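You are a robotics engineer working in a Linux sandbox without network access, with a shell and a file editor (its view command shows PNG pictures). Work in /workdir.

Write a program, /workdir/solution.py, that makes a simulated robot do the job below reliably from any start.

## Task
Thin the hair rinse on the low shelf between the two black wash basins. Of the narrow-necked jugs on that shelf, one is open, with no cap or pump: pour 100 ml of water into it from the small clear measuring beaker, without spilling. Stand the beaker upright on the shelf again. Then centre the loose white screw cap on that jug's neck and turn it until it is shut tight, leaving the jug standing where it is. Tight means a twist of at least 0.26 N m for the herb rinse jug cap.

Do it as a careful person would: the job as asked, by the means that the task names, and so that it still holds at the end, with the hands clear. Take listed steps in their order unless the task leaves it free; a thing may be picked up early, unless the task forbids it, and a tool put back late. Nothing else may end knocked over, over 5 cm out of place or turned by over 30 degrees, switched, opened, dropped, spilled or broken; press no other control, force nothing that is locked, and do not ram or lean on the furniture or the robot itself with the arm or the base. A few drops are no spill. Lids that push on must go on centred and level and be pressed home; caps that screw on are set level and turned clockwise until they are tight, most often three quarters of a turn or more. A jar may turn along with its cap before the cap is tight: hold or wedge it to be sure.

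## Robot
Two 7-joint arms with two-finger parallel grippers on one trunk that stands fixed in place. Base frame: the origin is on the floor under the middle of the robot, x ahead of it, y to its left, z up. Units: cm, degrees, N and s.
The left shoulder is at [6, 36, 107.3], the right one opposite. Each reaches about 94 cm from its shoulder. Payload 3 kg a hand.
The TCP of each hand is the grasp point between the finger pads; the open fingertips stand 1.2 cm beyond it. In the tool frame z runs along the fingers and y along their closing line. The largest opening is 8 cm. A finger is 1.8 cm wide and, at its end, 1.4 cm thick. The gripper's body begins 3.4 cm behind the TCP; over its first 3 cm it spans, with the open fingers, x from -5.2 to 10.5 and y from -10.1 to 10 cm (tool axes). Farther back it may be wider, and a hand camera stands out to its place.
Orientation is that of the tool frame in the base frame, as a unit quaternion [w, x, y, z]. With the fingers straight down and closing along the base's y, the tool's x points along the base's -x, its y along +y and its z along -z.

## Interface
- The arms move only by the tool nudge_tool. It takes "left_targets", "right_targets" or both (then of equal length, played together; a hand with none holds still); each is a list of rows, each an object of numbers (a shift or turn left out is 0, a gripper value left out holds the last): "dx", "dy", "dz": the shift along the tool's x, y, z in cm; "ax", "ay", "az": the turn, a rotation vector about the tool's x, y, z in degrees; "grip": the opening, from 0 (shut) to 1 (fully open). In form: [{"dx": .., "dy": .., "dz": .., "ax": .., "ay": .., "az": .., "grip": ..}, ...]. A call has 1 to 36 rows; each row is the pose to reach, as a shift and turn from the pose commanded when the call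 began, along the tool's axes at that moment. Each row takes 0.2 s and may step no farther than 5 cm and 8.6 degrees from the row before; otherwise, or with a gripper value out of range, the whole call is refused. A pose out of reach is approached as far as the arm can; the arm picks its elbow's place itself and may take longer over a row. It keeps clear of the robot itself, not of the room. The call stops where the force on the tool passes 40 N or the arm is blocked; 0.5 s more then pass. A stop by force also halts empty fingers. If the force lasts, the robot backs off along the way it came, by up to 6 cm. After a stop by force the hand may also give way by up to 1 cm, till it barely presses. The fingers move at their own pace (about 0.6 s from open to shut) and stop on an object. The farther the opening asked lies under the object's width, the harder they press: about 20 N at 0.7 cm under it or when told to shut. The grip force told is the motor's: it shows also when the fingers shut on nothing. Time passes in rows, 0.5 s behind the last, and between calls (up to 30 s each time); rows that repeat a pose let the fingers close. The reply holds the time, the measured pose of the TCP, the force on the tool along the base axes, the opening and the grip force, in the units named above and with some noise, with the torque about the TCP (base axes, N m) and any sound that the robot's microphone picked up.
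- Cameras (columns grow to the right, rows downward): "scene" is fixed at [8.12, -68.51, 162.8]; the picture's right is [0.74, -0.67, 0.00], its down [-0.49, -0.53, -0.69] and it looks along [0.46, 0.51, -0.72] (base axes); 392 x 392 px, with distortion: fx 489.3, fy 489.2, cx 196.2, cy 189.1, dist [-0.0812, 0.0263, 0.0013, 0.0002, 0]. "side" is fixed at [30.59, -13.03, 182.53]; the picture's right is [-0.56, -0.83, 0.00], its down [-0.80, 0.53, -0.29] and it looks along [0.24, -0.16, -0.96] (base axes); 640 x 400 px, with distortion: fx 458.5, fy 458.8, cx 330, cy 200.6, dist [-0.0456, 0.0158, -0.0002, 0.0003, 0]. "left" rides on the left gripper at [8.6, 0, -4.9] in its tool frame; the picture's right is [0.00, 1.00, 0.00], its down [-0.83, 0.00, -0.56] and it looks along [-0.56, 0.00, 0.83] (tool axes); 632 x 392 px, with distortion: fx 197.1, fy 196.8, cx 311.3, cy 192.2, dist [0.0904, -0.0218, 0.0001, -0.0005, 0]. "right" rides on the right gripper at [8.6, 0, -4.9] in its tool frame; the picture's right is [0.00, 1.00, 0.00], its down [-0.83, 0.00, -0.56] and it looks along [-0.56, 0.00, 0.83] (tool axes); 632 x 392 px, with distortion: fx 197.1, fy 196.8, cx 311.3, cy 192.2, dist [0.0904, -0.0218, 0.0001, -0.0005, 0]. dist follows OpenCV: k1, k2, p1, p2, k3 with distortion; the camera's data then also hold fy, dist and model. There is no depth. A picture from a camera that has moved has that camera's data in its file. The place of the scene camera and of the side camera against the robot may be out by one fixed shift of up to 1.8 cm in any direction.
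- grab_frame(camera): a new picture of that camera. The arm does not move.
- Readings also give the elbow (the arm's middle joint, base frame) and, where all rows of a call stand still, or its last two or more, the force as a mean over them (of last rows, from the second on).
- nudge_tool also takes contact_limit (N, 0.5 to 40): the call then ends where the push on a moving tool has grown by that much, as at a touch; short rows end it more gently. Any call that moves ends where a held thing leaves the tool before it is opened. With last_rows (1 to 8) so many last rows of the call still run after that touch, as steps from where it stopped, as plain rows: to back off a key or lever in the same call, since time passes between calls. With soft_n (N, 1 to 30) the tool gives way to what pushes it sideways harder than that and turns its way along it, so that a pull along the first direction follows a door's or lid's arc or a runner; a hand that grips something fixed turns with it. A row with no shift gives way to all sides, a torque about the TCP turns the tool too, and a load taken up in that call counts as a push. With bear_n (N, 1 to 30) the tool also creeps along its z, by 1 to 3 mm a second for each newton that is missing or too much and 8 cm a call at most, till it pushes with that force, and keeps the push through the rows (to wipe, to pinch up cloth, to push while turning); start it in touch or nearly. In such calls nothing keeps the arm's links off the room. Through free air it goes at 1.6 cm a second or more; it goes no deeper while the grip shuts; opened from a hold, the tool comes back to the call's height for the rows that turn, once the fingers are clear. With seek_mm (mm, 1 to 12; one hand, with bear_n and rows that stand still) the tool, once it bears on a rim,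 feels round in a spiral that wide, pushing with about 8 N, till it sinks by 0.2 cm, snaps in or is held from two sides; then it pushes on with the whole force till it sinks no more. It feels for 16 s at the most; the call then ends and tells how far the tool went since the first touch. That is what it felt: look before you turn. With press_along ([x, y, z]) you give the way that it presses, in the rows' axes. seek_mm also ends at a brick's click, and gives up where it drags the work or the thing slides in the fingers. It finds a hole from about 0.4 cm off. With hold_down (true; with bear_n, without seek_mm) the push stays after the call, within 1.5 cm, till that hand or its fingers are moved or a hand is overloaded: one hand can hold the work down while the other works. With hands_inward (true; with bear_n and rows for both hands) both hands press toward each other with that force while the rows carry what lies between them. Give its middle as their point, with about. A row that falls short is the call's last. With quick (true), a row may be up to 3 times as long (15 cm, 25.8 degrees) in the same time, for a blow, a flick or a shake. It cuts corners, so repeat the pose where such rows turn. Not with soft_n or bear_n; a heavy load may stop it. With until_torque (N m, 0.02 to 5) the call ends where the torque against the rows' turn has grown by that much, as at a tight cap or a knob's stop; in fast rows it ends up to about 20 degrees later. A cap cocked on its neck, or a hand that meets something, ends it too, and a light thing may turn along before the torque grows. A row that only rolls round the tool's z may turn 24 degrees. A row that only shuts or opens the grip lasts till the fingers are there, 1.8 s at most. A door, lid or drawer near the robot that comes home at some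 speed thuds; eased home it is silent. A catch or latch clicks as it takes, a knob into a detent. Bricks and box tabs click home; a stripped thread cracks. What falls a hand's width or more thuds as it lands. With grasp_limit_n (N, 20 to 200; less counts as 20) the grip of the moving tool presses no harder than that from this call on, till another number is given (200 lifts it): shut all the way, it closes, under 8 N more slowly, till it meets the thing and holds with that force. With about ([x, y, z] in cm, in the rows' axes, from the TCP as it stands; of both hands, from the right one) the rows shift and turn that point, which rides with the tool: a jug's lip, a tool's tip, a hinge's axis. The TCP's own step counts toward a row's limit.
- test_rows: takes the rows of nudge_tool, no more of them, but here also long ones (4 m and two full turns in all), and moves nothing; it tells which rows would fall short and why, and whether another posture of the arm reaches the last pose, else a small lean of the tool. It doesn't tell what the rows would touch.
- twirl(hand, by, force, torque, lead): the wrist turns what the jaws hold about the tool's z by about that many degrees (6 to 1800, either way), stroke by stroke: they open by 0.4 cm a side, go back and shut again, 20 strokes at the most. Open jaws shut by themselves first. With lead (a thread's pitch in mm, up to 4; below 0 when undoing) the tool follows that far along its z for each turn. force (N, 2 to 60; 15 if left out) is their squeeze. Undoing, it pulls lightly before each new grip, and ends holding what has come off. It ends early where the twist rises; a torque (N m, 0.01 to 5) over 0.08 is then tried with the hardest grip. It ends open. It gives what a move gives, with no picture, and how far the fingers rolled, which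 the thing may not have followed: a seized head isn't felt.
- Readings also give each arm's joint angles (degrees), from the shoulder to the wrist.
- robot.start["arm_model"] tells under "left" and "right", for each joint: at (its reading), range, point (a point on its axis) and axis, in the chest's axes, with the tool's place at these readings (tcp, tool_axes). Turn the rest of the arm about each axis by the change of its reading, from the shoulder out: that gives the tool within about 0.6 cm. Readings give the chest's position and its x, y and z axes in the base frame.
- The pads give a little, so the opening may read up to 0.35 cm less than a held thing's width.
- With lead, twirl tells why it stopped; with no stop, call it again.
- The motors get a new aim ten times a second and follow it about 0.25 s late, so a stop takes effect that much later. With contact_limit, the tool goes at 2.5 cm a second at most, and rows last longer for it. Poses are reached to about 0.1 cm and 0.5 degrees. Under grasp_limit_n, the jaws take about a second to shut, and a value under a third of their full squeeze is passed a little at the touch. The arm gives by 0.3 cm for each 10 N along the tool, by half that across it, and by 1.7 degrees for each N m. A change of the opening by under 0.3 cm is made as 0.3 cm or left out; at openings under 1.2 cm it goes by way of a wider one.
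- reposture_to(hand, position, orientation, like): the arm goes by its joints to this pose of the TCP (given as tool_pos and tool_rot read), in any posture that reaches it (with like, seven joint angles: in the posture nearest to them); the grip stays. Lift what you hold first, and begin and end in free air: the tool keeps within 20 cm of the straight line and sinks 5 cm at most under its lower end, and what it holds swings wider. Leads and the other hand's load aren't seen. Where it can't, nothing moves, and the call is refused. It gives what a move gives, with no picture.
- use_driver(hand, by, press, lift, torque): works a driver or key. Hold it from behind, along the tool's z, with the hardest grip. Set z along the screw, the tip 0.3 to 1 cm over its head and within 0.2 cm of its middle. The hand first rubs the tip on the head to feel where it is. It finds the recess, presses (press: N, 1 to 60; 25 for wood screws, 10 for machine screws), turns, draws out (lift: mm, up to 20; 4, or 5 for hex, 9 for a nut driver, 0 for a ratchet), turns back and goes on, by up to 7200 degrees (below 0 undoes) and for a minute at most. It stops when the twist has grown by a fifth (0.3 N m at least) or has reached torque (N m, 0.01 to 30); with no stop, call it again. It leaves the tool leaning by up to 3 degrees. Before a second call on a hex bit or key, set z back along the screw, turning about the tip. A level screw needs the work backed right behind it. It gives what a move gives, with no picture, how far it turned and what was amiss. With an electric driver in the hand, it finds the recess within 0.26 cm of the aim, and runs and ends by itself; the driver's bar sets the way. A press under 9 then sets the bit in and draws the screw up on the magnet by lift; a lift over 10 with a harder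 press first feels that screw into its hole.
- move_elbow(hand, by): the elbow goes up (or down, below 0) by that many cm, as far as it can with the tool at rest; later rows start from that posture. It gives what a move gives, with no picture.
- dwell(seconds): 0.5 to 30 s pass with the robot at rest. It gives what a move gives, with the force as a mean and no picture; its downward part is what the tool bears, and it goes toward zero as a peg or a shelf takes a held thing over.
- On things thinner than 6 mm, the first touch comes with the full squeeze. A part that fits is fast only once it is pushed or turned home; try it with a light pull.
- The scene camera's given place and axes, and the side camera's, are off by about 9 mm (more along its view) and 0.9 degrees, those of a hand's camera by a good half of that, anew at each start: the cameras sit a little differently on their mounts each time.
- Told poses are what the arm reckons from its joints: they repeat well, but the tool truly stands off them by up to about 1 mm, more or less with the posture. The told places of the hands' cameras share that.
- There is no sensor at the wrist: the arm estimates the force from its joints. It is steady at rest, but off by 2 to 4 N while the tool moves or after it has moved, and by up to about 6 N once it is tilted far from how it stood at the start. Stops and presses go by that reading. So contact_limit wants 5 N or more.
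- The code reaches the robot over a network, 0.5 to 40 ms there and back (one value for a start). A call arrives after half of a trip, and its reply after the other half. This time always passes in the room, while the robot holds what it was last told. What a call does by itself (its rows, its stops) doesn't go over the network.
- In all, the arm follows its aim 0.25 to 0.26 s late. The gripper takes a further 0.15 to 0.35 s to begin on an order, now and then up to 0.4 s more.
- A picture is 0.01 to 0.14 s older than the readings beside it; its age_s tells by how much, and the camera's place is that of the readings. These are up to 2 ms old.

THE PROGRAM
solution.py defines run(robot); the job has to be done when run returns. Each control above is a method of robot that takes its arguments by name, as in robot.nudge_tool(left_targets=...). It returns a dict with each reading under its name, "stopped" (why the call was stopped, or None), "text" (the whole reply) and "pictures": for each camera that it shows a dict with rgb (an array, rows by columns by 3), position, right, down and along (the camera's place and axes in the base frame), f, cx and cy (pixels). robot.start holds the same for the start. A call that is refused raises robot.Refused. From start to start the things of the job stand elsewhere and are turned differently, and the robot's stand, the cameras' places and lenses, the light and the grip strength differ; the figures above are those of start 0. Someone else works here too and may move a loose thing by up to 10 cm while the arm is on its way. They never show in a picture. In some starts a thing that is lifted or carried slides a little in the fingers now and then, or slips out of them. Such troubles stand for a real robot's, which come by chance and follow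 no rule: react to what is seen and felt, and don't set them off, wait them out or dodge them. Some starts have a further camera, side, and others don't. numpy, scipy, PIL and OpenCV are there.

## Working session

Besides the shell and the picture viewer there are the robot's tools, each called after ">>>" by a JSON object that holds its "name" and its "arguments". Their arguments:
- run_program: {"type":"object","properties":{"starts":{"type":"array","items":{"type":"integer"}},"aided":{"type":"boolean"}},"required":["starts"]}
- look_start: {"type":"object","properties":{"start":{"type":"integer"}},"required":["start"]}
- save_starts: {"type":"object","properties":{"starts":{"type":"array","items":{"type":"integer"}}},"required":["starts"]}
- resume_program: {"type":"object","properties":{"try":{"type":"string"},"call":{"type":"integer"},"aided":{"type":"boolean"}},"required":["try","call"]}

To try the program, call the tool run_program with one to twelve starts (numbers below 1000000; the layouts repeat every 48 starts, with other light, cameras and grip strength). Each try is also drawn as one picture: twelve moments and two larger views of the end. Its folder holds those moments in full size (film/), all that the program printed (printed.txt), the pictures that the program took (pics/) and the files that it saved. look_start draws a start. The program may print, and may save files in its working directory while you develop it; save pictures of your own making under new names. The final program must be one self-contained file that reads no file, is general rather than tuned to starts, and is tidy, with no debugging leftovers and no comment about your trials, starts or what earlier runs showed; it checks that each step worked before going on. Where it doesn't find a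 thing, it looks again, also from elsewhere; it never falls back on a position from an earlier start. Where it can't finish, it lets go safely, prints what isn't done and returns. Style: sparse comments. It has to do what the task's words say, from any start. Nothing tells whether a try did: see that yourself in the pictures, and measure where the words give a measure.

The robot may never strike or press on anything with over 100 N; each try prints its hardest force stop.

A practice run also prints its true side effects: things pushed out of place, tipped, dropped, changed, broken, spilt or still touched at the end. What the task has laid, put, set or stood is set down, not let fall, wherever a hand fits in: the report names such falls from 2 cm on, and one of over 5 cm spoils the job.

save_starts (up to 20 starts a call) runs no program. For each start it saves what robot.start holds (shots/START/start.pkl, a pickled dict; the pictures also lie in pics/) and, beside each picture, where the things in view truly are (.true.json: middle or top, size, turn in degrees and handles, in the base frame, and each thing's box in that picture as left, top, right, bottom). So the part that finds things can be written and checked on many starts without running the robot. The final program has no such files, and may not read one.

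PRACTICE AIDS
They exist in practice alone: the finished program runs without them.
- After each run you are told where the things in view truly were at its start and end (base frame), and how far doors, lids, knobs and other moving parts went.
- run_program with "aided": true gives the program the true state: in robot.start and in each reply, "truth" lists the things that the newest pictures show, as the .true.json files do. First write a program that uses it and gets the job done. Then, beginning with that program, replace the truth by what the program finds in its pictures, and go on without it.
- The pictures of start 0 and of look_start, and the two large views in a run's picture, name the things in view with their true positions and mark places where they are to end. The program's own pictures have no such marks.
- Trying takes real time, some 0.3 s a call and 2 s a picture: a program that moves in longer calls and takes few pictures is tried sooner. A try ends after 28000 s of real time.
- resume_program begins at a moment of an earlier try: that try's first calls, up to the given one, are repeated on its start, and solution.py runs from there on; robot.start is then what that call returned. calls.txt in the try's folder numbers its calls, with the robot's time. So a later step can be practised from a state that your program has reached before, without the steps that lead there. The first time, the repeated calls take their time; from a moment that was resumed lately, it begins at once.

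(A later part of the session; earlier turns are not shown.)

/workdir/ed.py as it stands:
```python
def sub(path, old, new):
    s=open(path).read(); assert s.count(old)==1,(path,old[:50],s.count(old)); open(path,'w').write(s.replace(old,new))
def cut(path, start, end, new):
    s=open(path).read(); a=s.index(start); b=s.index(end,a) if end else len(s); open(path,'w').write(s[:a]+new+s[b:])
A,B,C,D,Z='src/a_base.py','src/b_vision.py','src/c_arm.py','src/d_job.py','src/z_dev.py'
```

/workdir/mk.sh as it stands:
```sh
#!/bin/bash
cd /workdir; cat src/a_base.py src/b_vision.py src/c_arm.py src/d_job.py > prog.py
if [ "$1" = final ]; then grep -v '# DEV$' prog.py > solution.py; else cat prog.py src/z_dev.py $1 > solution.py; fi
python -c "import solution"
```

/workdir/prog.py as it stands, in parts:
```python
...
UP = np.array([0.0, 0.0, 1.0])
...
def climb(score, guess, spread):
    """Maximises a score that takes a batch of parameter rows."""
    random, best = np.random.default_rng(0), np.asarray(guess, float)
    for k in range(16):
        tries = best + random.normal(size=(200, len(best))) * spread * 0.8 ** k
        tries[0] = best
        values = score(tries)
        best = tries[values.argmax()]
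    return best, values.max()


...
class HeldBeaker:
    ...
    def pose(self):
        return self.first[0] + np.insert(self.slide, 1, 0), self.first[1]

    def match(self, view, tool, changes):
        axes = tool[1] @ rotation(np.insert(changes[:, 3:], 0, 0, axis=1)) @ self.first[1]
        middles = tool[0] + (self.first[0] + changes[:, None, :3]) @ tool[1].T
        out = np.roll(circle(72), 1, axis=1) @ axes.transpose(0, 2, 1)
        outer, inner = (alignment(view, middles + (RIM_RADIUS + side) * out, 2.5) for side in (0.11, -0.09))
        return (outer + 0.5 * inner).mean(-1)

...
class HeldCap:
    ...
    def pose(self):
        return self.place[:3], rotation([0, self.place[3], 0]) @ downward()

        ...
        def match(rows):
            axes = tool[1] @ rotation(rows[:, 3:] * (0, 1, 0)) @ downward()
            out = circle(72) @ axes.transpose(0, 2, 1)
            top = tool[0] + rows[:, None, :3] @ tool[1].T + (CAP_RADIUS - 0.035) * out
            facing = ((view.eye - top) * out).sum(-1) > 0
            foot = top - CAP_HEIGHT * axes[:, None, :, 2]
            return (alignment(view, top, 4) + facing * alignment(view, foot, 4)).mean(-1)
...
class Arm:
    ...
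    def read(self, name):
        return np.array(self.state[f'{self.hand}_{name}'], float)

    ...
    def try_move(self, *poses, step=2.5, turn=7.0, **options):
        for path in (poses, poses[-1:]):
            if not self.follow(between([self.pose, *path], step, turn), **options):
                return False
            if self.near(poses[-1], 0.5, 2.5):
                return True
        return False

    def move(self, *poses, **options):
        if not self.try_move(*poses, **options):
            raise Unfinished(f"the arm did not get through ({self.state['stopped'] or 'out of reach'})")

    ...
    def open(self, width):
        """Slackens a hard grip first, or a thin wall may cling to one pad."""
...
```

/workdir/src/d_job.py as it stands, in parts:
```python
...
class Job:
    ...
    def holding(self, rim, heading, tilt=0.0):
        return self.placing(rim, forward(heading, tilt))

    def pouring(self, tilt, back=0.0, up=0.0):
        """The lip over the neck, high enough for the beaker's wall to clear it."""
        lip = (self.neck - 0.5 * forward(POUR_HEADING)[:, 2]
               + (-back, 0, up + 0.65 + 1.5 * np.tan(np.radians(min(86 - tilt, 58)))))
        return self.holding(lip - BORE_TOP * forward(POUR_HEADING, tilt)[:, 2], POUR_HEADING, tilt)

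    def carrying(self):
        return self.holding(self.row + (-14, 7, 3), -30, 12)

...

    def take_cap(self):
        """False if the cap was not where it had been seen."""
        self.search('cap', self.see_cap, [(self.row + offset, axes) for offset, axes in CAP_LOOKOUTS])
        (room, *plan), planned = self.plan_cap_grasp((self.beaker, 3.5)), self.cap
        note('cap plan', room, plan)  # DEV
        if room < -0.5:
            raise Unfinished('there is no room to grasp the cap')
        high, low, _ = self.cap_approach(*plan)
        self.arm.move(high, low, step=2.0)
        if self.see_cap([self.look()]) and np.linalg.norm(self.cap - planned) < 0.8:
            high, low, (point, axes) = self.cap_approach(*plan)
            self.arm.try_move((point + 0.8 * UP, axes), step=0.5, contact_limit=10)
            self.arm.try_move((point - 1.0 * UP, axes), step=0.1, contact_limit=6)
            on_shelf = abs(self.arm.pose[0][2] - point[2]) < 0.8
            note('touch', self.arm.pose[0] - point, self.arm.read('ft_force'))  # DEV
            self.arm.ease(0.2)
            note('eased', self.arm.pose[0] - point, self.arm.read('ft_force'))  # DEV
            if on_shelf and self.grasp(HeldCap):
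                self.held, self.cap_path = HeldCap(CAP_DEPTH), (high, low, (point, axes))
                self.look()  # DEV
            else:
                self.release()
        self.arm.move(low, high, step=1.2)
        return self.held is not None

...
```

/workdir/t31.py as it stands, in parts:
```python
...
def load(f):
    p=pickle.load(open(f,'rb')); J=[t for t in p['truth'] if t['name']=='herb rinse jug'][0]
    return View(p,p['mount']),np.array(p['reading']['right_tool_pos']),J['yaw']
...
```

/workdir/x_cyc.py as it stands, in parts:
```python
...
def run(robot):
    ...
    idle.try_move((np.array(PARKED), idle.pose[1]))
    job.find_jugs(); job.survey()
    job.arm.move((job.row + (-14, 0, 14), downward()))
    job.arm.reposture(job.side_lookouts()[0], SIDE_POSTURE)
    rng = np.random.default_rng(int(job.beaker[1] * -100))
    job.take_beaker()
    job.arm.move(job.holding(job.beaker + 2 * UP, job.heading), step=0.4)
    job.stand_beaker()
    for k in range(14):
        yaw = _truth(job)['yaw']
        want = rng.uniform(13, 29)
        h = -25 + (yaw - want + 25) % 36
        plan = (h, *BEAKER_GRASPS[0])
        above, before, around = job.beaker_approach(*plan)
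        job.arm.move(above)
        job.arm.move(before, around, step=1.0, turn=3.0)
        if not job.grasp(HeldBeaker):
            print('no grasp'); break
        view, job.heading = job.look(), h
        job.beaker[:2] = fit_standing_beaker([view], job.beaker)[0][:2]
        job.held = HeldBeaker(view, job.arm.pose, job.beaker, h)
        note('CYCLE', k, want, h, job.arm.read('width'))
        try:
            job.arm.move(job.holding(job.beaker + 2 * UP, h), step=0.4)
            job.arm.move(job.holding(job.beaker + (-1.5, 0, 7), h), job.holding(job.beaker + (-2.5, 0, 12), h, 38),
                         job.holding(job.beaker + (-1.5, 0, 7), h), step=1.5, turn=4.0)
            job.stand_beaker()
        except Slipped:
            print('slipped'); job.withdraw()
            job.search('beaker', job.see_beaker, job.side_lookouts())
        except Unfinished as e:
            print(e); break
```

```bash
cd /workdir; cat > t42.py <<'E'
import glob,re,sys
import numpy as np
for d in sorted(glob.glob(f'runs/{sys.argv[1]}*')):
    print('==',d); out=''
    for l in open(d+'/log.txt'):
        m=re.match(r'\s+\[(\d+) (\w+) t=([\d.]+) w=([\d.]+) g=([\d.]+).*?B\[([-\d.]+),([-\d.]+),([-\d.]+)\]/([-\d]+)/(\w+)',l)
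        if l.startswith('CYCLE'): print(out); out=l.strip()[6:]+':'; last=None
        elif m and m[2] in('stand_beaker','free_beaker'):
            p=np.array([float(m[i]) for i in (6,7,8)]); w=float(m[4])
            if w<7: last=p
            else: out+=' %s(%.1f,%.1f,%.1f/%s)'%(m[2][0],*(p-last)[:2],p[2]-70.5,m[10]); last=p; cur=p
        elif l.startswith('free'):
            t=l.split(); rim=np.array(eval(t[1])); a=np.linalg.norm(eval(t[3])); out+=' [e%.1f s%s a%.2f]'%(np.linalg.norm(rim[:2]-cur[:2]),t[2],a)
        elif 'MOVE free' in l: out+=' STOP'
    print(out)
E
python t42.py 056
python - <<'E'
import glob,json,numpy as np
for s in ('052_start114','053_start114','052_start108'):
    print(s)
    for f in sorted(glob.glob(f'/workdir/runs/{s}/pics/*_right.json'))[1:]:
        p=json.load(open(f)); a=np.array(p['along']); dn=np.array(p['down'])
        z=0.83*a-0.56*dn; x=-0.56*a-0.83*dn
        tcp=np.array(p['position'])-8.6*x+4.9*z
        print(' ',f[-14:-11],np.round(tcp,1),'pitch %.1f'%np.degrees(np.arctan2(-z[2],x[2])),end=';')
    print()
E
```

```text
== runs/056_start114
 f(0.0,0.1,0.0/0) [e0.0 s0.75 a0.01] s(0.0,0.0,0.0/0) s(0.0,0.0,0.0/0)
0 13.13 -21.13 6.40:
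== runs/056_start126
 f(0.1,0.0,0.0/0) [e0.0 s0.83 a0.03] s(0.0,0.0,0.0/0) s(0.0,0.0,0.0/0)
0 25.71 -3.71 6.41: f(0.1,0.1,0.0/0) [e0.1 s0.83 a0.02] s(0.0,0.0,0.0/0) s(0.0,0.0,0.0/0)
1 16.38 9.62 6.45: f(0.1,0.1,0.0/0) [e0.2 s0.83 a0.07] s(0.0,0.0,0.0/0) s(0.0,0.0,0.0/0)
2 25.90 -9.90 6.40: f(0.0,0.1,0.0/0) [e0.1 s0.83 a0.02] s(0.0,0.0,0.0/0) s(0.0,0.0,0.0/0)
3 28.34 0.66 6.35: f(0.0,0.1,0.0/0) [e0.0 s0.96 a0.12] s(0.0,0.0,0.0/0) s(0.0,0.0,0.0/0)
4 24.00 -24.00 6.42:
== runs/056_start90
 f(0.1,0.0,0.0/0) [e0.0 s0.82 a0.02] s(0.0,0.0,0.0/0) s(0.0,0.0,0.0/0)
0 20.00 -5.00 6.42: f(0.1,0.0,0.0/0) [e0.0 s0.84 a0.05] s(0.0,0.0,0.0/0) s(0.0,0.0,0.0/0)
1 28.26 -7.26 6.33: f(-0.1,0.0,0.0/0) [e0.0 s0.83 a0.04] s(0.0,0.0,0.0/0) s(0.0,0.0,0.0/0)
2 13.55 -21.55 6.40:
== runs/056_start96
 f(0.0,-0.9,0.0/0) [e0.2 s0.85 a0.76] f(0.0,0.0,0.0/0) [e0.1 s0.85 a0.01] s(0.0,0.0,0.0/0) s(0.0,0.0,0.0/0)
0 27.22 -6.22 6.37: f(0.1,-0.1,0.0/0) [e0.1 s0.89 a0.01] s(0.0,0.0,0.0/0) s(0.0,0.0,0.0/0)
1 28.37 -0.37 6.33: f(0.0,0.1,0.0/0) [e0.1 s0.89 a0.01] s(0.0,0.0,0.0/0) s(0.0,0.0,0.0/0)
2 23.53 4.47 6.44: f(0.0,0.2,0.0/0) [e0.1 s0.87 a0.05] s(0.0,0.0,0.0/0) s(0.0,0.0,0.0/0)
3 15.42 8.58 6.44: f(0.1,0.0,0.0/0) [e0.1 s0.87 a0.01] s(0.0,0.0,0.0/0) s(0.0,0.0,0.0/0)
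4 24.08 -9.08 6.40: f(0.0,0.1,0.0/0) [e0.1 s0.84 a0.00] s(0.0,0.0,0.0/0) s(0.0,0.0,0.0/0)
5 15.43 8.57 6.44: f(0.4,0.8,0.0/0) [e0.1 s0.87 a0.76] f(0.0,0.0,0.0/0) [e0.1 s0.86 a0.06] s(0.0,0.0,0.0/0) s(0.0,0.0,0.0/0)
6 18.20 4.80 6.47: f(0.1,-0.1,0.0/0) [e0.2 s0.88 a0.00] s(0.0,0.0,0.0/0) s(0.0,0.0,0.0/0)
7 15.75 2.25 6.44: f(0.0,0.2,0.0/0) [e0.1 s0.89 a0.01] s(0.0,0.0,0.0/0) s(0.0,0.0,0.0/0)
8 27.34 -11.34 6.37: f(0.2,0.0,0.0/0) [e0.2 s0.84 a0.08] s(0.0,0.0,0.0/0) s(0.0,0.0,0.0/0)
9 18.68 9.32 6.44: f(0.0,0.1,0.0/0) [e0.1 s0.87 a0.03] s(0.0,0.0,0.0/0) s(0.0,0.0,0.0/0)
10 27.94 -8.94 6.33: f(0.1,0.0,0.0/0) [e0.1 s0.87 a0.03] s(0.0,0.0,0.0/0) s(0.0,0.0,0.0/0)
11 13.59 -21.59 6.44:
052_start114
  005 [ 59.5 -30.5 108.1] pitch 90.3;  008 [ 63.8 -28.8 104.2] pitch 90.1;  012 [ 68.7 -24.7 101.2] pitch 90.4;  015 [ 59.8 -30.8 102.1] pitch 77.2;  019 [ 59.7 -30.8 100.2] pitch 108.2;  022 [ 59.8 -30.8 102.2] pitch 77.2;  026 [ 68.7 -36.8 101.1] pitch 90.3;  029 [ 63.8 -32.8 104.2] pitch 90.4;  033 [ 65.8 -30.8  99.3] pitch 89.9;  041 [ 52.4 -23.7  98.1] pitch 35.4;  045 [ 54.1 -19.4  79.3] pitch 12.2;  049 [ 59.1 -20.2  72.3] pitch 0.4;  052 [ 59.1 -20.2  72.3] pitch 0.3;  056 [ 59.2 -20.2  74.3] pitch 0.3;  060 [ 62.6 -27.4  96.2] pitch 28.0;  063 [ 68.5 -27.5  95.5] pitch 44.4;  067 [ 68.4 -27.5  94.5] pitch 48.9;  071 [ 69.2 -28.   95.8] pitch 77.4;  076 [ 57.6 -23.2  92.1] pitch 12.6;  081 [ 57.7 -12.8  74.6] pitch 0.0;  089 [ 55.5 -12.8  72.5] pitch 0.4;  093 [ 52.6 -12.8  79.2] pitch 12.3;  100 [ 64.4 -30.8 100.2] pitch 90.3;  104 [ 58.  -28.3  71.8] pitch 90.2;  115 [ 69.4 -36.9 101.2] pitch 90.2;  120 [ 72.5 -30.7  94.2] pitch 90.2;  149 [ 72.6 -30.7  92.3] pitch 90.2;  155 [ 72.9 -30.7  92.2] pitch 91.1;
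053_start114
  005 [ 59.5 -30.5 108.2] pitch 90.3;  008 [ 63.8 -28.7 104.2] pitch 90.1;  012 [ 68.7 -24.7 101.2] pitch 90.5;  015 [ 59.8 -30.7 102.2] pitch 77.0;  019 [ 59.7 -30.7 100.2] pitch 108.0;  022 [ 59.8 -30.8 102.2] pitch 77.4;  026 [ 68.8 -36.8 101.2] pitch 90.3;  029 [ 63.7 -32.9 104.2] pitch 90.3;  033 [ 65.8 -30.7  99.2] pitch 89.9;  041 [ 52.4 -23.8  98.2] pitch 34.8;  045 [ 54.2 -19.4  79.3] pitch 12.4;  049 [ 59.2 -20.2  72.3] pitch 0.3;  052 [ 59.3 -20.2  72.3] pitch -0.1;  056 [ 59.3 -20.2  74.3] pitch -0.0;  060 [ 62.6 -27.6  96.2] pitch 28.3;  063 [ 68.4 -27.4  95.5] pitch 43.5;  067 [ 68.4 -27.5  94.7] pitch 48.8;  071 [ 69.1 -28.1  96. ] pitch 77.2;  076 [ 57.5 -23.3  92.3] pitch 11.9;  081 [ 57.6 -12.8  74.7] pitch 0.0;  086 [ 57.6 -12.9  72.2] pitch -0.0;  092 [ 55.4 -12.9  72.5] pitch -0.3;  095 [ 52.6 -12.9  79.2] pitch 11.6;  099 [ 52.5 -23.7  98.2] pitch 35.4;  102 [ 52.5 -17.8  98.2] pitch 50.0;  106 [ 52.5 -29.8  98.1] pitch 50.1;  109 [ 52.4 -34.7  98.1] pitch 40.4;  113 [ 51.4 -33.7 102.1] pitch 40.5;
052_start108
  005 [ 59.5 -31.6 108.3] pitch 90.3;  008 [ 63.5 -28.9 104.1] pitch 90.2;  012 [ 68.5 -25.  101.2] pitch 90.1;  016 [ 59.6 -30.9 102.1] pitch 77.3;  019 [ 59.5 -31.  100.3] pitch 108.2;  023 [ 59.5 -30.9 102.2] pitch 77.1;  026 [ 68.5 -37.1 101.2] pitch 90.3;  030 [ 63.5 -33.  104.2] pitch 90.1;  033 [ 65.5 -31.   99.3] pitch 90.3;  041 [ 52.5 -23.7  98.2] pitch 35.2;  045 [ 52.5 -17.5  79.4] pitch 12.2;  049 [ 57.3 -18.5  72.2] pitch 0.1;  052 [ 57.3 -18.4  72.2] pitch 0.1;  056 [ 57.3 -18.4  74.2] pitch 0.1;  060 [ 62.6 -27.4  96.2] pitch 27.9;  063 [ 68.5 -27.2  95.5] pitch 44.1;  067 [ 68.6 -27.4  94.6] pitch 48.3;  071 [ 69.2 -27.9  95.9] pitch 77.8;  076 [ 57.7 -23.2  92.2] pitch 12.3;  081 [ 57.6 -12.7  74.7] pitch -0.3;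  089 [ 55.5 -12.7  72.5] pitch -0.1;  093 [ 52.6 -12.6  79.2] pitch 12.1;  100 [ 64.5 -30.8 100.2] pitch 90.2;  104 [ 58.  -28.4  71.8] pitch 90.3;  115 [ 69.6 -36.6 101.2] pitch 90.2;  120 [ 72.6 -30.6  94.3] pitch 90.1;  149 [ 72.6 -30.6  92.4] pitch 90.5;  154 [ 72.8 -30.5  92.3] pitch 91.0;
```

```bash
cd /workdir && cat > x_txt.py <<'E'

def run(robot):
    print(robot.start['text'])
E
./mk.sh x_txt.py
```

```text
(no output)
```

>>> {"name": "resume_program", "arguments": {"try": "052_start114", "call": 126, "aided": true}}

```text
start 114: the program ran to its end; ended at 192 s after 0 calls; force stops 1, the hardest at 40 N; side effects: rinse jug/cap is still touched; picture: runs/057_start114/film.png
truly, at the start (base frame, cm): measuring beaker middle [59.5, -20.2, 70.5], turned -126.0 degrees; herb rinse jug middle [72.4, -30.8, 78.9], turned -94.0 degrees; shampoo shelf top [68.0, -27.0, 65.5], turned -90.0 degrees; shampoo pump middle [75.2, -6.2, 100.0], slid to -0.0 (shut 0.0, open 1.8); yellow scrub sponge middle [80.5, -27.8, 124.8]; left bowl tap knob middle [72.5, 12.2, 93.0], turned to 0.0 degrees (shut 0.0, open 90.0); detangler jug cap middle [72.5, -18.8, 91.7], turned -98.0 degrees
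truly, at the end (base frame, cm): measuring beaker middle [58.2, -12.8, 70.5], turned -110.0 degrees; herb rinse jug middle [72.9, -30.8, 78.9], turned -101.0 degrees; shampoo shelf top [68.0, -27.0, 65.5], turned -90.0 degrees; herb rinse jug cap middle [72.9, -30.7, 91.7], turned 37.0 degrees; blue shampoo jug cap middle [72.5, -42.4, 91.7], turned -94.0 degrees; detangler jug cap middle [72.5, -18.8, 91.7], turned -98.0 degrees; detangler jug middle [72.4, -18.9, 78.9], turned -98.0 degrees; blue shampoo jug middle [72.4, -42.5, 78.9], turned -94.0 degrees; shampoo pump middle [75.2, -6.2, 100.0], slid to -0.0 (shut 0.0, open 1.8); frosted mixing jar middle [58.8, -46.5, 76.5], turned -90.0 degrees; shampoo pump jug middle [76.8, -5.0, 81.1], turned -52.0 degrees; yellow scrub sponge middle [80.5, -27.8, 124.8]; drain hair strainer middle [57.3, -3.7, 67.2], turned -90.0 degrees; left bowl tap knob middle [72.5, 12.2, 93.0], turned to 0.0 degrees (shut 0.0, open 90.0)
truly, parts that move: shampoo pump slides from 0 (shut) to 18 (open) mm: -0 at the start, -0 to -0 on the way, -0 at the end; left bowl tap knob turns from 0 (shut) to 90 (open) degrees: 0 at the start, 0 to 0 on the way, 0 at the end
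time_s: 192.3
left_tool_pos: [37.95, 27.95, 121.98]
left_tool_rot: [0.0, 0.001, 1.0, 0.0]
left_ft_force: [0.6, 0.5, 0.8]
left_moment: [0.08, 0.02, -0.17]
left_width: 7.99
left_grasp_force: 0.1
left_joint angles: [22.3, -41.5, -5.6, 134.2, -3.7, 87.1, 18.2]
left_elbow: [-7.41, 42.39, 136.39]
right_tool_pos: [72.93, -30.7, 92.21]
right_tool_rot: [0.007, 0.142, 0.99, 0.002]
right_ft_force: [-0.2, 2.5, 0.5]
right_moment: [-0.48, 0.06, -0.13]
right_width: 4.08
right_grasp_force: 34.4
right_joint angles: [3.8, 30.0, 0.8, 99.0, -0.5, 50.1, 21.0]
right_elbow: [28.9, -34.42, 130.5]
right joints allow a turn about the tool's z of: [120.0, -260.0]
chest position: [0.01, 0.0, 107.31]
chest axes: [[1.0, 0.0, 0.0], [0.0, 1.0, 0.0], [0.0, 0.0, 1.0]]
stops so far: 1, the hardest at 40 N
stopped in row 11 (right hand): the torque grew by the amount asked; the commanded pose is now the measured one
```

```bash
cd /workdir; for f in runs/05[013]*/nudges.txt; do grep "turn_cap<tighten" $f | tail -1 | sed 's/.*n=\([0-9]*\).*g=\(.*\)/\1 \2/' | cut -c1-130; done
```

```text
13 30.7 F=[1.5, 0.4, 20.8] M=[-0.05, -0.06, 0.78] []
13 40.2 F=[0.0, 0.2, 21.5] M=[-0.27, -0.1, 0.96] []
13 22.6 F=[0.8, 0.1, 0.3] M=[-0.22, 0.15, 0.07] ['stopped in row 13 (right hand): the torque grew by the amount asked; the command
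13 21.9 F=[-0.4, -0.4, 1.3] M=[0.25, 0.01, -0.21] ['stopped in row 12 (right hand): the torque grew by the amount asked; the comma
13 26.7 F=[-1.4, -0.3, 0.5] M=[0.03, 0.09, 0.04] ['stopped in row 13 (right hand): the torque grew by the amount asked; the comman
13 40.4 F=[-0.4, 0.8, 0.2] M=[0.01, -0.1, 0.12] ['stopped in row 11 (right hand): the torque grew by the amount asked; the command
13 26.1 F=[-2.0, -4.4, 20.8] M=[-0.09, 0.06, 0.32] []
13 41.2 F=[-3.6, -0.6, 2.3] M=[0.2, 0.03, 0.07] ['stopped in row 11 (right hand): the torque grew by the amount asked; the command
13 24.8 F=[4.1, -1.5, 17.9] M=[0.12, 0.1, 0.44] []
13 41.6 F=[0.6, -2.2, 2.0] M=[0.15, 0.2, 0.08] ['stopped in row 11 (right hand): the torque grew by the amount asked; the commande
13 20.9 F=[-2.0, 0.6, 0.5] M=[-0.12, -0.19, 0.05] ['stopped in row 13 (right hand): the torque grew by the amount asked; the comma
4 22.9 F=[-3.1, 2.8, 18.1] M=[-0.1, 0.05, 0.34] []
13 37.4 F=[2.6, -0.9, 21.3] M=[0.0, 0.17, 0.71] []
13 37.8 F=[-2.4, 1.8, 2.6] M=[-0.17, -0.25, -0.11] ['stopped in row 13 (right hand): the torque grew by the amount asked; the comm
13 43.9 F=[-2.2, 0.1, 2.7] M=[0.24, -0.11, -0.02] ['stopped in row 11 (right hand): the torque grew by the amount asked; the comma
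13 24.8 F=[-0.3, 2.7, 20.5] M=[0.31, -0.27, 0.5] []
13 21.7 F=[1.2, -3.0, 1.1] M=[0.27, -0.13, 0.06] ['stopped in row 11 (right hand): the torque grew by the amount asked; the comman
13 29.3 F=[-1.0, 1.7, 20.8] M=[0.07, 0.28, 0.83] []
13 37.1 F=[-0.8, -0.3, 1.7] M=[0.08, 0.1, 0.1] ['stopped in row 10 (right hand): the torque grew by the amount asked; the commande
13 22.8 F=[1.5, -0.7, 19.2] M=[-0.16, 0.22, 0.68] []
13 35.2 F=[-1.5, -0.8, 0.4] M=[-0.08, 0.04, 0.14] ['stopped in row 13 (right hand): the torque grew by the amount asked; the comma
13 21.5 F=[-0.6, -1.5, 1.6] M=[-0.05, 0.06, 0.08] ['stopped in row 12 (right hand): the torque grew by the amount asked; the comma
13 24.8 F=[0.3, 1.0, 2.5] M=[-0.01, 0.14, 0.03] ['stopped in row 13 (right hand): the torque grew by the amount asked; the command
13 23.8 F=[-1.1, -0.4, 1.4] M=[-0.06, -0.13, 0.08] ['stopped in row 13 (right hand): the torque grew by the amount asked; the comm
13 27.9 F=[-0.9, -1.8, 2.4] M=[-0.05, 0.21, 0.01] ['stopped in row 13 (right hand): the torque grew by the amount asked; the comma
13 41.8 F=[-2.0, -0.6, 0.9] M=[0.19, -0.13, 0.27] ['stopped in row 10 (right hand): the torque grew by the amount asked; the comma
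```

>>> {"name": "resume_program", "arguments": {"try": "052_start114", "call": 125, "aided": true}}

```text
start 114: the program ran to its end; ended at 189 s after 0 calls; force stops 1, the hardest at 40 N; side effects: rinse jug/cap is still touched; picture: runs/058_start114/film.png
truly, at the start (base frame, cm): measuring beaker middle [59.5, -20.2, 70.5], turned -126.0 degrees; herb rinse jug middle [72.4, -30.8, 78.9], turned -94.0 degrees; shampoo shelf top [68.0, -27.0, 65.5], turned -90.0 degrees; shampoo pump middle [75.2, -6.2, 100.0], slid to -0.0 (shut 0.0, open 1.8); yellow scrub sponge middle [80.5, -27.8, 124.8]; left bowl tap knob middle [72.5, 12.2, 93.0], turned to 0.0 degrees (shut 0.0, open 90.0); detangler jug cap middle [72.5, -18.8, 91.7], turned -98.0 degrees
truly, at the end (base frame, cm): measuring beaker middle [58.2, -12.8, 70.5], turned -110.0 degrees; herb rinse jug middle [72.5, -30.8, 78.9], turned -93.0 degrees; shampoo shelf top [68.0, -27.0, 65.5], turned -90.0 degrees; herb rinse jug cap middle [72.6, -30.7, 91.8], turned 83.0 degrees; blue shampoo jug cap middle [72.5, -42.4, 91.7], turned -94.0 degrees; detangler jug cap middle [72.5, -18.8, 91.7], turned -98.0 degrees; detangler jug middle [72.4, -18.9, 78.9], turned -98.0 degrees; blue shampoo jug middle [72.4, -42.5, 78.9], turned -94.0 degrees; shampoo pump middle [75.2, -6.2, 100.0], slid to -0.0 (shut 0.0, open 1.8); frosted mixing jar middle [58.8, -46.5, 76.5], turned -90.0 degrees; shampoo pump jug middle [76.8, -5.0, 81.1], turned -52.0 degrees; yellow scrub sponge middle [80.5, -27.8, 124.8]; drain hair strainer middle [57.3, -3.7, 67.2], turned -90.0 degrees; left bowl tap knob middle [72.5, 12.2, 93.0], turned to 0.0 degrees (shut 0.0, open 90.0)
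truly, parts that move: shampoo pump slides from 0 (shut) to 18 (open) mm: -0 at the start, -0 to -0 on the way, -0 at the end; left bowl tap knob turns from 0 (shut) to 90 (open) degrees: 0 at the start, 0 to 0 on the way, 0 at the end
time_s: 189.5
left_tool_pos: [37.87, 27.96, 122.0]
left_tool_rot: [0.0, 0.001, 1.0, 0.0]
left_ft_force: [-0.6, -0.2, 0.1]
left_mean force: [-0.65, -0.16, 0.13]
left_moment: [0.12, -0.11, -0.19]
left_width: 7.99
left_grasp_force: 0.1
left_joint angles: [22.3, -41.5, -5.6, 134.2, -3.7, 87.1, 18.2]
left_elbow: [-7.39, 42.41, 136.4]
right_tool_pos: [72.58, -30.72, 92.28]
right_tool_rot: [0.003, -0.26, 0.966, 0.0]
right_ft_force: [-5.6, 1.7, 22.8]
right_mean force: [-4.82, 1.43, 18.62]
right_still pressing with: 22
right_moment: [-0.23, 0.17, -0.1]
right_width: 4.08
right_grasp_force: 34.7
right_joint angles: [-3.4, 30.2, 9.0, 99.0, -5.8, 51.0, -22.1]
right_elbow: [28.98, -36.1, 130.51]
right joints allow a turn about the tool's z of: [170.0, -210.0]
chest position: [-0.07, 0.01, 107.3]
chest axes: [[1.0, 0.0, 0.0007], [0.0, 1.0, -0.0002], [-0.0007, 0.0002, 1.0]]
stops so far: 1, the hardest at 40 N
```

>>> {"name": "resume_program", "arguments": {"try": "052_start114", "call": 69, "aided": true}}

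```text
start 114: the program ran to its end; ended at 99 s after 0 calls; force stops 0; side effects: developer beaker is still touched; picture: runs/059_start114/film.png
truly, at the start (base frame, cm): measuring beaker middle [59.5, -20.2, 70.5], turned -126.0 degrees; herb rinse jug middle [72.4, -30.8, 78.9], turned -94.0 degrees; shampoo shelf top [68.0, -27.0, 65.5], turned -90.0 degrees; shampoo pump middle [75.2, -6.2, 100.0], slid to -0.0 (shut 0.0, open 1.8); yellow scrub sponge middle [80.5, -27.8, 124.8]; left bowl tap knob middle [72.5, 12.2, 93.0], turned to 0.0 degrees (shut 0.0, open 90.0); detangler jug cap middle [72.5, -18.8, 91.7], turned -98.0 degrees
truly, at the end (base frame, cm): measuring beaker middle [58.2, -12.7, 70.6], turned -110.0 degrees; herb rinse jug middle [72.4, -30.8, 78.9], turned -94.0 degrees; shampoo shelf top [68.0, -27.0, 65.5], turned -90.0 degrees; drain hair strainer middle [57.3, -3.7, 67.2], turned -90.0 degrees; detangler jug middle [72.4, -18.9, 78.9], turned -98.0 degrees; herb rinse jug cap middle [58.0, -29.0, 66.4], turned -90.0 degrees; shampoo pump jug middle [76.8, -5.0, 81.1], turned -52.0 degrees; detangler jug cap middle [72.5, -18.8, 91.7], turned -98.0 degrees; shampoo pump middle [75.2, -6.2, 100.0], slid to -0.0 (shut 0.0, open 1.8); blue shampoo jug middle [72.4, -42.5, 78.9], turned -94.0 degrees; frosted mixing jar middle [58.8, -46.5, 76.5], turned -90.0 degrees; left bowl tap knob middle [72.5, 12.2, 93.0], turned to 0.0 degrees (shut 0.0, open 90.0); left spray head middle [57.3, 23.1, 68.8], turned -90.0 degrees; blue shampoo jug cap middle [72.5, -42.4, 91.7], turned -94.0 degrees
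truly, parts that move: shampoo pump slides from 0 (shut) to 18 (open) mm: -0 at the start, -0 to -0 on the way, -0 at the end; left bowl tap knob turns from 0 (shut) to 90 (open) degrees: 0 at the start, 0 to 0 on the way, 0 at the end
time_s: 99.2
left_tool_pos: [37.95, 27.94, 121.98]
left_tool_rot: [0.0, 0.001, 1.0, 0.0]
left_ft_force: [1.0, 1.0, 0.8]
left_moment: [0.04, 0.0, -0.12]
left_width: 7.99
left_grasp_force: 0.1
left_joint angles: [22.4, -41.5, -5.7, 134.2, -3.8, 87.1, 18.3]
left_elbow: [-7.41, 42.39, 136.39]
right_tool_pos: [57.71, -12.73, 72.29]
right_tool_rot: [0.003, 0.708, -0.002, 0.706]
right_ft_force: [1.7, 2.4, 4.8]
right_moment: [-0.28, 0.34, -0.32]
right_width: 6.13
right_grasp_force: 27.8
right_joint angles: [59.7, 56.9, -18.6, 124.3, -131.4, 77.9, 9.8]
right_elbow: [23.8, -10.82, 118.0]
right joints allow a turn about the tool's z of: [130.0, -240.0]
chest position: [0.01, 0.0, 107.31]
chest axes: [[1.0, 0.0, 0.0], [0.0, 1.0, 0.0], [0.0, 0.0, 1.0]]
stopped in row 12 (right hand): the force on the tool changed by as much as was asked; the commanded pose now lies on the row's line, as far along as the tool got
```

```bash
cd /workdir; tail -5 solution.py; ls runs | tail -5; md5sum final_v2.py; grep -n "def free_beaker" -A15 src/d_job.py
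```

```text
            f.write(f"{s['time_s']} {_sys._getframe(1).f_code.co_name}<{_sys._getframe(2).f_code.co_name} n={len(rows)} grip={rows[-1].get('grip')} p={s['right_tool_pos']} w={s['right_width']} g={s['right_grasp_force']} F={s['right_ft_force']} M={s['right_moment']} {extra}\n")
Arm.nudge = _dev_nudge

def run(robot):
    print(robot.start['text'])
056_start90
056_start96
057_start114
058_start114
059_start114
b6c97c97376710e45f2421709ef3852d  final_v2.py
281:    def free_beaker(self):
282-        """A pad may cling to the thin wall and draw the beaker aside. Wiped down the wall, it comes off."""
283-        self.release()
284-        for _ in range(4):
285-            view, (point, axes) = self.look(), self.arm.pose
286-            rim, score = max((fit_standing_beaker([view], self.beaker + side * axes[:, 1]) for side in (-0.8, 0, 0.8)),
287-                             key=lambda fit: fit[1])
288-            aside = (rim - point) @ axes[:, 1] * axes[:, 1]
289-            note('free', rim, score, aside)  # DEV
290-            self.beaker[:2] = rim[:2]
291-            if np.linalg.norm(aside) < 0.35:
292-                return
293-            self.arm.try_move(*((point + share * aside - down * UP, axes) for share, down in ((0, 0.3), (0.4, 0.8), (1, 0.8))),
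294-                              step=0.15, contact_limit=10)
295-
296-    def stand_beaker(self):
```

>>> {"name": "resume_program", "arguments": {"try": "052_start114", "call": 101, "aided": true}}

```text
start 114: the program ran to its end; ended at 152 s after 0 calls; force stops 1, the hardest at 40 N; side effects: rinse jug/cap is still touched; picture: runs/060_start114/film.png
truly, at the start (base frame, cm): measuring beaker middle [59.5, -20.2, 70.5], turned -126.0 degrees; herb rinse jug middle [72.4, -30.8, 78.9], turned -94.0 degrees; shampoo shelf top [68.0, -27.0, 65.5], turned -90.0 degrees; shampoo pump middle [75.2, -6.2, 100.0], slid to -0.0 (shut 0.0, open 1.8); yellow scrub sponge middle [80.5, -27.8, 124.8]; left bowl tap knob middle [72.5, 12.2, 93.0], turned to 0.0 degrees (shut 0.0, open 90.0); detangler jug cap middle [72.5, -18.8, 91.7], turned -98.0 degrees
truly, at the end (base frame, cm): measuring beaker middle [58.2, -12.8, 70.5], turned -110.0 degrees; herb rinse jug middle [72.4, -30.8, 78.9], turned -94.0 degrees; shampoo shelf top [68.0, -27.0, 65.5], turned -90.0 degrees; herb rinse jug cap middle [72.5, -30.7, 92.0], turned -47.0 degrees; blue shampoo jug cap middle [72.5, -42.4, 91.7], turned -94.0 degrees; detangler jug cap middle [72.5, -18.8, 91.7], turned -98.0 degrees; detangler jug middle [72.4, -18.9, 78.9], turned -98.0 degrees; blue shampoo jug middle [72.4, -42.5, 78.9], turned -94.0 degrees; shampoo pump middle [75.2, -6.2, 100.0], slid to -0.0 (shut 0.0, open 1.8); frosted mixing jar middle [58.8, -46.5, 76.5], turned -90.0 degrees; shampoo pump jug middle [76.8, -5.0, 81.1], turned -52.0 degrees; yellow scrub sponge middle [80.5, -27.8, 124.8]; drain hair strainer middle [57.3, -3.7, 67.2], turned -90.0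 degrees; left bowl tap knob middle [72.5, 12.2, 93.0], turned to 0.0 degrees (shut 0.0, open 90.0)
truly, parts that move: shampoo pump slides from 0 (shut) to 18 (open) mm: -0 at the start, -0 to -0 on the way, -0 at the end; left bowl tap knob turns from 0 (shut) to 90 (open) degrees: 0 at the start, 0 to 0 on the way, 0 at the end
time_s: 151.7
left_tool_pos: [37.95, 27.94, 121.98]
left_tool_rot: [0.0, 0.001, 1.0, 0.0]
left_ft_force: [0.5, 0.7, -0.6]
left_moment: [0.04, -0.02, -0.02]
left_width: 7.99
left_grasp_force: 0.1
left_joint angles: [22.4, -41.5, -5.6, 134.2, -3.7, 87.1, 18.2]
left_elbow: [-7.41, 42.39, 136.39]
right_tool_pos: [72.51, -30.68, 92.69]
right_tool_rot: [0.0, -0.46, 0.888, 0.001]
right_ft_force: [-0.6, 2.6, 2.4]
right_moment: [-0.39, -0.12, -0.05]
right_width: 4.08
right_grasp_force: 31.5
right_joint angles: [-8.4, 30.3, 14.8, 98.9, -9.3, 52.0, -44.6]
right_elbow: [28.9, -37.32, 130.6]
right joints allow a turn about the tool's z of: [200.0, -190.0]
chest position: [0.01, 0.0, 107.31]
chest axes: [[1.0, 0.0, 0.0], [0.0, 1.0, 0.0], [0.0, 0.0, 1.0]]
stops so far: 1, the hardest at 40 N
stopped in row 13 (right hand): the force on the tool changed by as much as was asked; the commanded pose now lies on the row's line, as far along as the tool got
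```

>>> {"name": "resume_program", "arguments": {"try": "052_start114", "call": 88, "aided": true}}

```text
start 114: the program ran to its end; ended at 127 s after 0 calls; force stops 1, the hardest at 40 N; side effects: none; picture: runs/061_start114/film.png
truly, at the start (base frame, cm): measuring beaker middle [59.5, -20.2, 70.5], turned -126.0 degrees; herb rinse jug middle [72.4, -30.8, 78.9], turned -94.0 degrees; shampoo shelf top [68.0, -27.0, 65.5], turned -90.0 degrees; shampoo pump middle [75.2, -6.2, 100.0], slid to -0.0 (shut 0.0, open 1.8); yellow scrub sponge middle [80.5, -27.8, 124.8]; left bowl tap knob middle [72.5, 12.2, 93.0], turned to 0.0 degrees (shut 0.0, open 90.0); detangler jug cap middle [72.5, -18.8, 91.7], turned -98.0 degrees
truly, at the end (base frame, cm): measuring beaker middle [58.2, -12.8, 70.5], turned -110.0 degrees; herb rinse jug middle [72.4, -30.8, 78.9], turned -94.0 degrees; shampoo shelf top [68.0, -27.0, 65.5], turned -90.0 degrees; herb rinse jug cap middle [58.0, -29.0, 66.4], turned -90.0 degrees; detangler jug middle [72.4, -18.9, 78.9], turned -98.0 degrees; frosted mixing jar middle [58.8, -46.5, 76.5], turned -90.0 degrees; blue shampoo jug middle [72.4, -42.5, 78.9], turned -94.0 degrees; drain hair strainer middle [57.3, -3.7, 67.2], turned -90.0 degrees; detangler jug cap middle [72.5, -18.8, 91.7], turned -98.0 degrees; shampoo pump jug middle [76.8, -5.0, 81.1], turned -52.0 degrees; blue shampoo jug cap middle [72.5, -42.4, 91.7], turned -94.0 degrees; long-handled scrubber middle [63.8, -38.7, 31.1], turned -14.0 degrees; shampoo pump middle [75.2, -6.2, 100.0], slid to -0.0 (shut 0.0, open 1.8)
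truly, parts that move: shampoo pump slides from 0 (shut) to 18 (open) mm: -0 at the start, -0 to -0 on the way, -0 at the end; left bowl tap knob turns from 0 (shut) to 90 (open) degrees: 0 at the start, 0 to 0 on the way, 0 at the end
time_s: 127.0
left_tool_pos: [37.96, 27.95, 121.98]
left_tool_rot: [0.0, 0.001, 1.0, 0.0]
left_ft_force: [1.6, 1.0, 0.3]
left_moment: [0.06, 0.13, -0.11]
left_width: 7.99
left_grasp_force: 0.1
left_joint angles: [22.4, -41.5, -5.7, 134.2, -3.8, 87.1, 18.3]
left_elbow: [-7.41, 42.39, 136.39]
right_tool_pos: [58.11, -28.35, 66.75]
right_tool_rot: [0.0, -0.001, 1.0, 0.0]
right_ft_force: [1.4, 2.9, 1.0]
right_moment: [-0.53, 0.2, 0.05]
right_width: 7.99
right_grasp_force: 0.1
right_joint angles: [4.9, 45.6, 2.2, 123.2, -7.8, 11.3, 14.0]
right_elbow: [34.2, -33.22, 123.5]
right joints allow a turn about the tool's z of: [150.0, -260.0]
chest position: [0.02, 0.0, 107.31]
chest axes: [[1.0, 0.0, -0.0001], [0.0, 1.0, 0.0], [0.0001, 0.0, 1.0]]
stops so far: 1, the hardest at 40 N
stopped in row 11 (right hand): the force on the tool passed its limit at 40 N (the readings are from after the stop); the commanded pose is now the measured one
```

```bash
cd /workdir && sed -n '/def take_cap/,/def capping/p' src/d_job.py && python - <<'E'
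from ed import *
s=open(D).read()
a=s.index('    def take_cap(self):')
s=s[:a]+'''    def feel_shelf(self, point, axes):
        """Lowers the hand gently, until it touches at about that point."""
        self.arm.try_move((point + 0.8 * UP, axes), step=0.5, contact_limit=10)
        self.arm.try_move((point - 1.0 * UP, axes), step=0.05, contact_limit=6)
        return abs(self.arm.pose[0][2] - point[2]) < 0.8

'''+s[a:]
open(D,'w').write(s)
E
```

```text
    def take_cap(self):
        """False if the cap was not where it had been seen."""
        self.search('cap', self.see_cap, [(self.row + offset, axes) for offset, axes in CAP_LOOKOUTS])
        (room, *plan), planned = self.plan_cap_grasp((self.beaker, 3.5)), self.cap
        note('cap plan', room, plan)  # DEV
        if room < -0.5:
            raise Unfinished('there is no room to grasp the cap')
        high, low, _ = self.cap_approach(*plan)
        self.arm.move(high, low, step=2.0)
        if self.see_cap([self.look()]) and np.linalg.norm(self.cap - planned) < 0.8:
            high, low, (point, axes) = self.cap_approach(*plan)
            self.arm.try_move((point + 0.8 * UP, axes), step=0.5, contact_limit=10)
            self.arm.try_move((point - 1.0 * UP, axes), step=0.1, contact_limit=6)
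            on_shelf = abs(self.arm.pose[0][2] - point[2]) < 0.8
            note('touch', self.arm.pose[0] - point, self.arm.read('ft_force'))  # DEV
            self.arm.ease(0.2)
            note('eased', self.arm.pose[0] - point, self.arm.read('ft_force'))  # DEV
            if on_shelf and self.grasp(HeldCap):
                self.held, self.cap_path = HeldCap(CAP_DEPTH), (high, low, (point, axes))
                self.look()  # DEV
            else:
                self.release()
        self.arm.move(low, high, step=1.2)
        return self.held is not None

    def return_cap(self):
        high, low, (point, axes) = self.cap_path
        self.arm.move(high, low, step=1.5)
        self.arm.try_move((point - 1.0 * UP, axes), step=0.25, contact_limit=7)
        self.arm.ease(0.1)
        self.release()
        self.arm.move(low, high, step=1.5)

    def capping(self, offset):
```

```bash
cd /workdir && python - <<'E'
from ed import *
sub(D,'''            self.arm.try_move((point + 0.8 * UP, axes), step=0.5, contact_limit=10)
            self.arm.try_move((point - 1.0 * UP, axes), step=0.1, contact_limit=6)
            on_shelf = abs(self.arm.pose[0][2] - point[2]) < 0.8
''','''            on_shelf = self.feel_shelf(point, axes)
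''')
sub(D,'''        self.arm.try_move((point - 1.0 * UP, axes), step=0.25, contact_limit=7)
''','''        self.feel_shelf(point, axes)
''')
sub(D,'''"""Lowers the hand gently, until it touches at about that point."""''','''"""Lowers the hand gently till it touches. False if that is not at about the point."""''')
s=open('x_cyc.py').read()
s=s.replace("h = -25 + (yaw - want + 25) % 36","h = min(np.arange(-12, 13), key=lambda h: abs((yaw - h - want + 18) % 36 - 18))")
s=s.replace("""job.holding(job.beaker + (-2.5, 0, 12), h, 38),
                         job.holding(job.beaker + (-1.5, 0, 7), h), step=1.5, turn=4.0)""","""job.carrying(), job.pouring(28, 6, 2), job.pouring(38, 3, 2), step=1.2, turn=3.0)
            job.arm.move(job.pouring(28, 6, 2), job.carrying(), step=1.5, turn=4.0)""")
s=s.replace("range(14)","range(16)")
open('x_cyc.py','w').write(s)
E
./mk.sh x_cyc.py; tail -28 x_cyc.py
```

```text
    rng = np.random.default_rng(int(job.beaker[1] * -100))
    job.take_beaker()
    job.arm.move(job.holding(job.beaker + 2 * UP, job.heading), step=0.4)
    job.stand_beaker()
    for k in range(16):
        yaw = _truth(job)['yaw']
        want = rng.uniform(13, 29)
        h = min(np.arange(-12, 13), key=lambda h: abs((yaw - h - want + 18) % 36 - 18))
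        plan = (h, *BEAKER_GRASPS[0])
        above, before, around = job.beaker_approach(*plan)
        job.arm.move(above)
        job.arm.move(before, around, step=1.0, turn=3.0)
        if not job.grasp(HeldBeaker):
            print('no grasp'); break
        view, job.heading = job.look(), h
        job.beaker[:2] = fit_standing_beaker([view], job.beaker)[0][:2]
        job.held = HeldBeaker(view, job.arm.pose, job.beaker, h)
        note('CYCLE', k, want, h, job.arm.read('width'))
        try:
            job.arm.move(job.holding(job.beaker + 2 * UP, h), step=0.4)
            job.arm.move(job.holding(job.beaker + (-1.5, 0, 7), h), job.carrying(), job.pouring(28, 6, 2), job.pouring(38, 3, 2), step=1.2, turn=3.0)
            job.arm.move(job.pouring(28, 6, 2), job.carrying(), step=1.5, turn=4.0)
            job.stand_beaker()
        except Slipped:
            print('slipped'); job.withdraw()
            job.search('beaker', job.see_beaker, job.side_lookouts())
        except Unfinished as e:
            print(e); break
```

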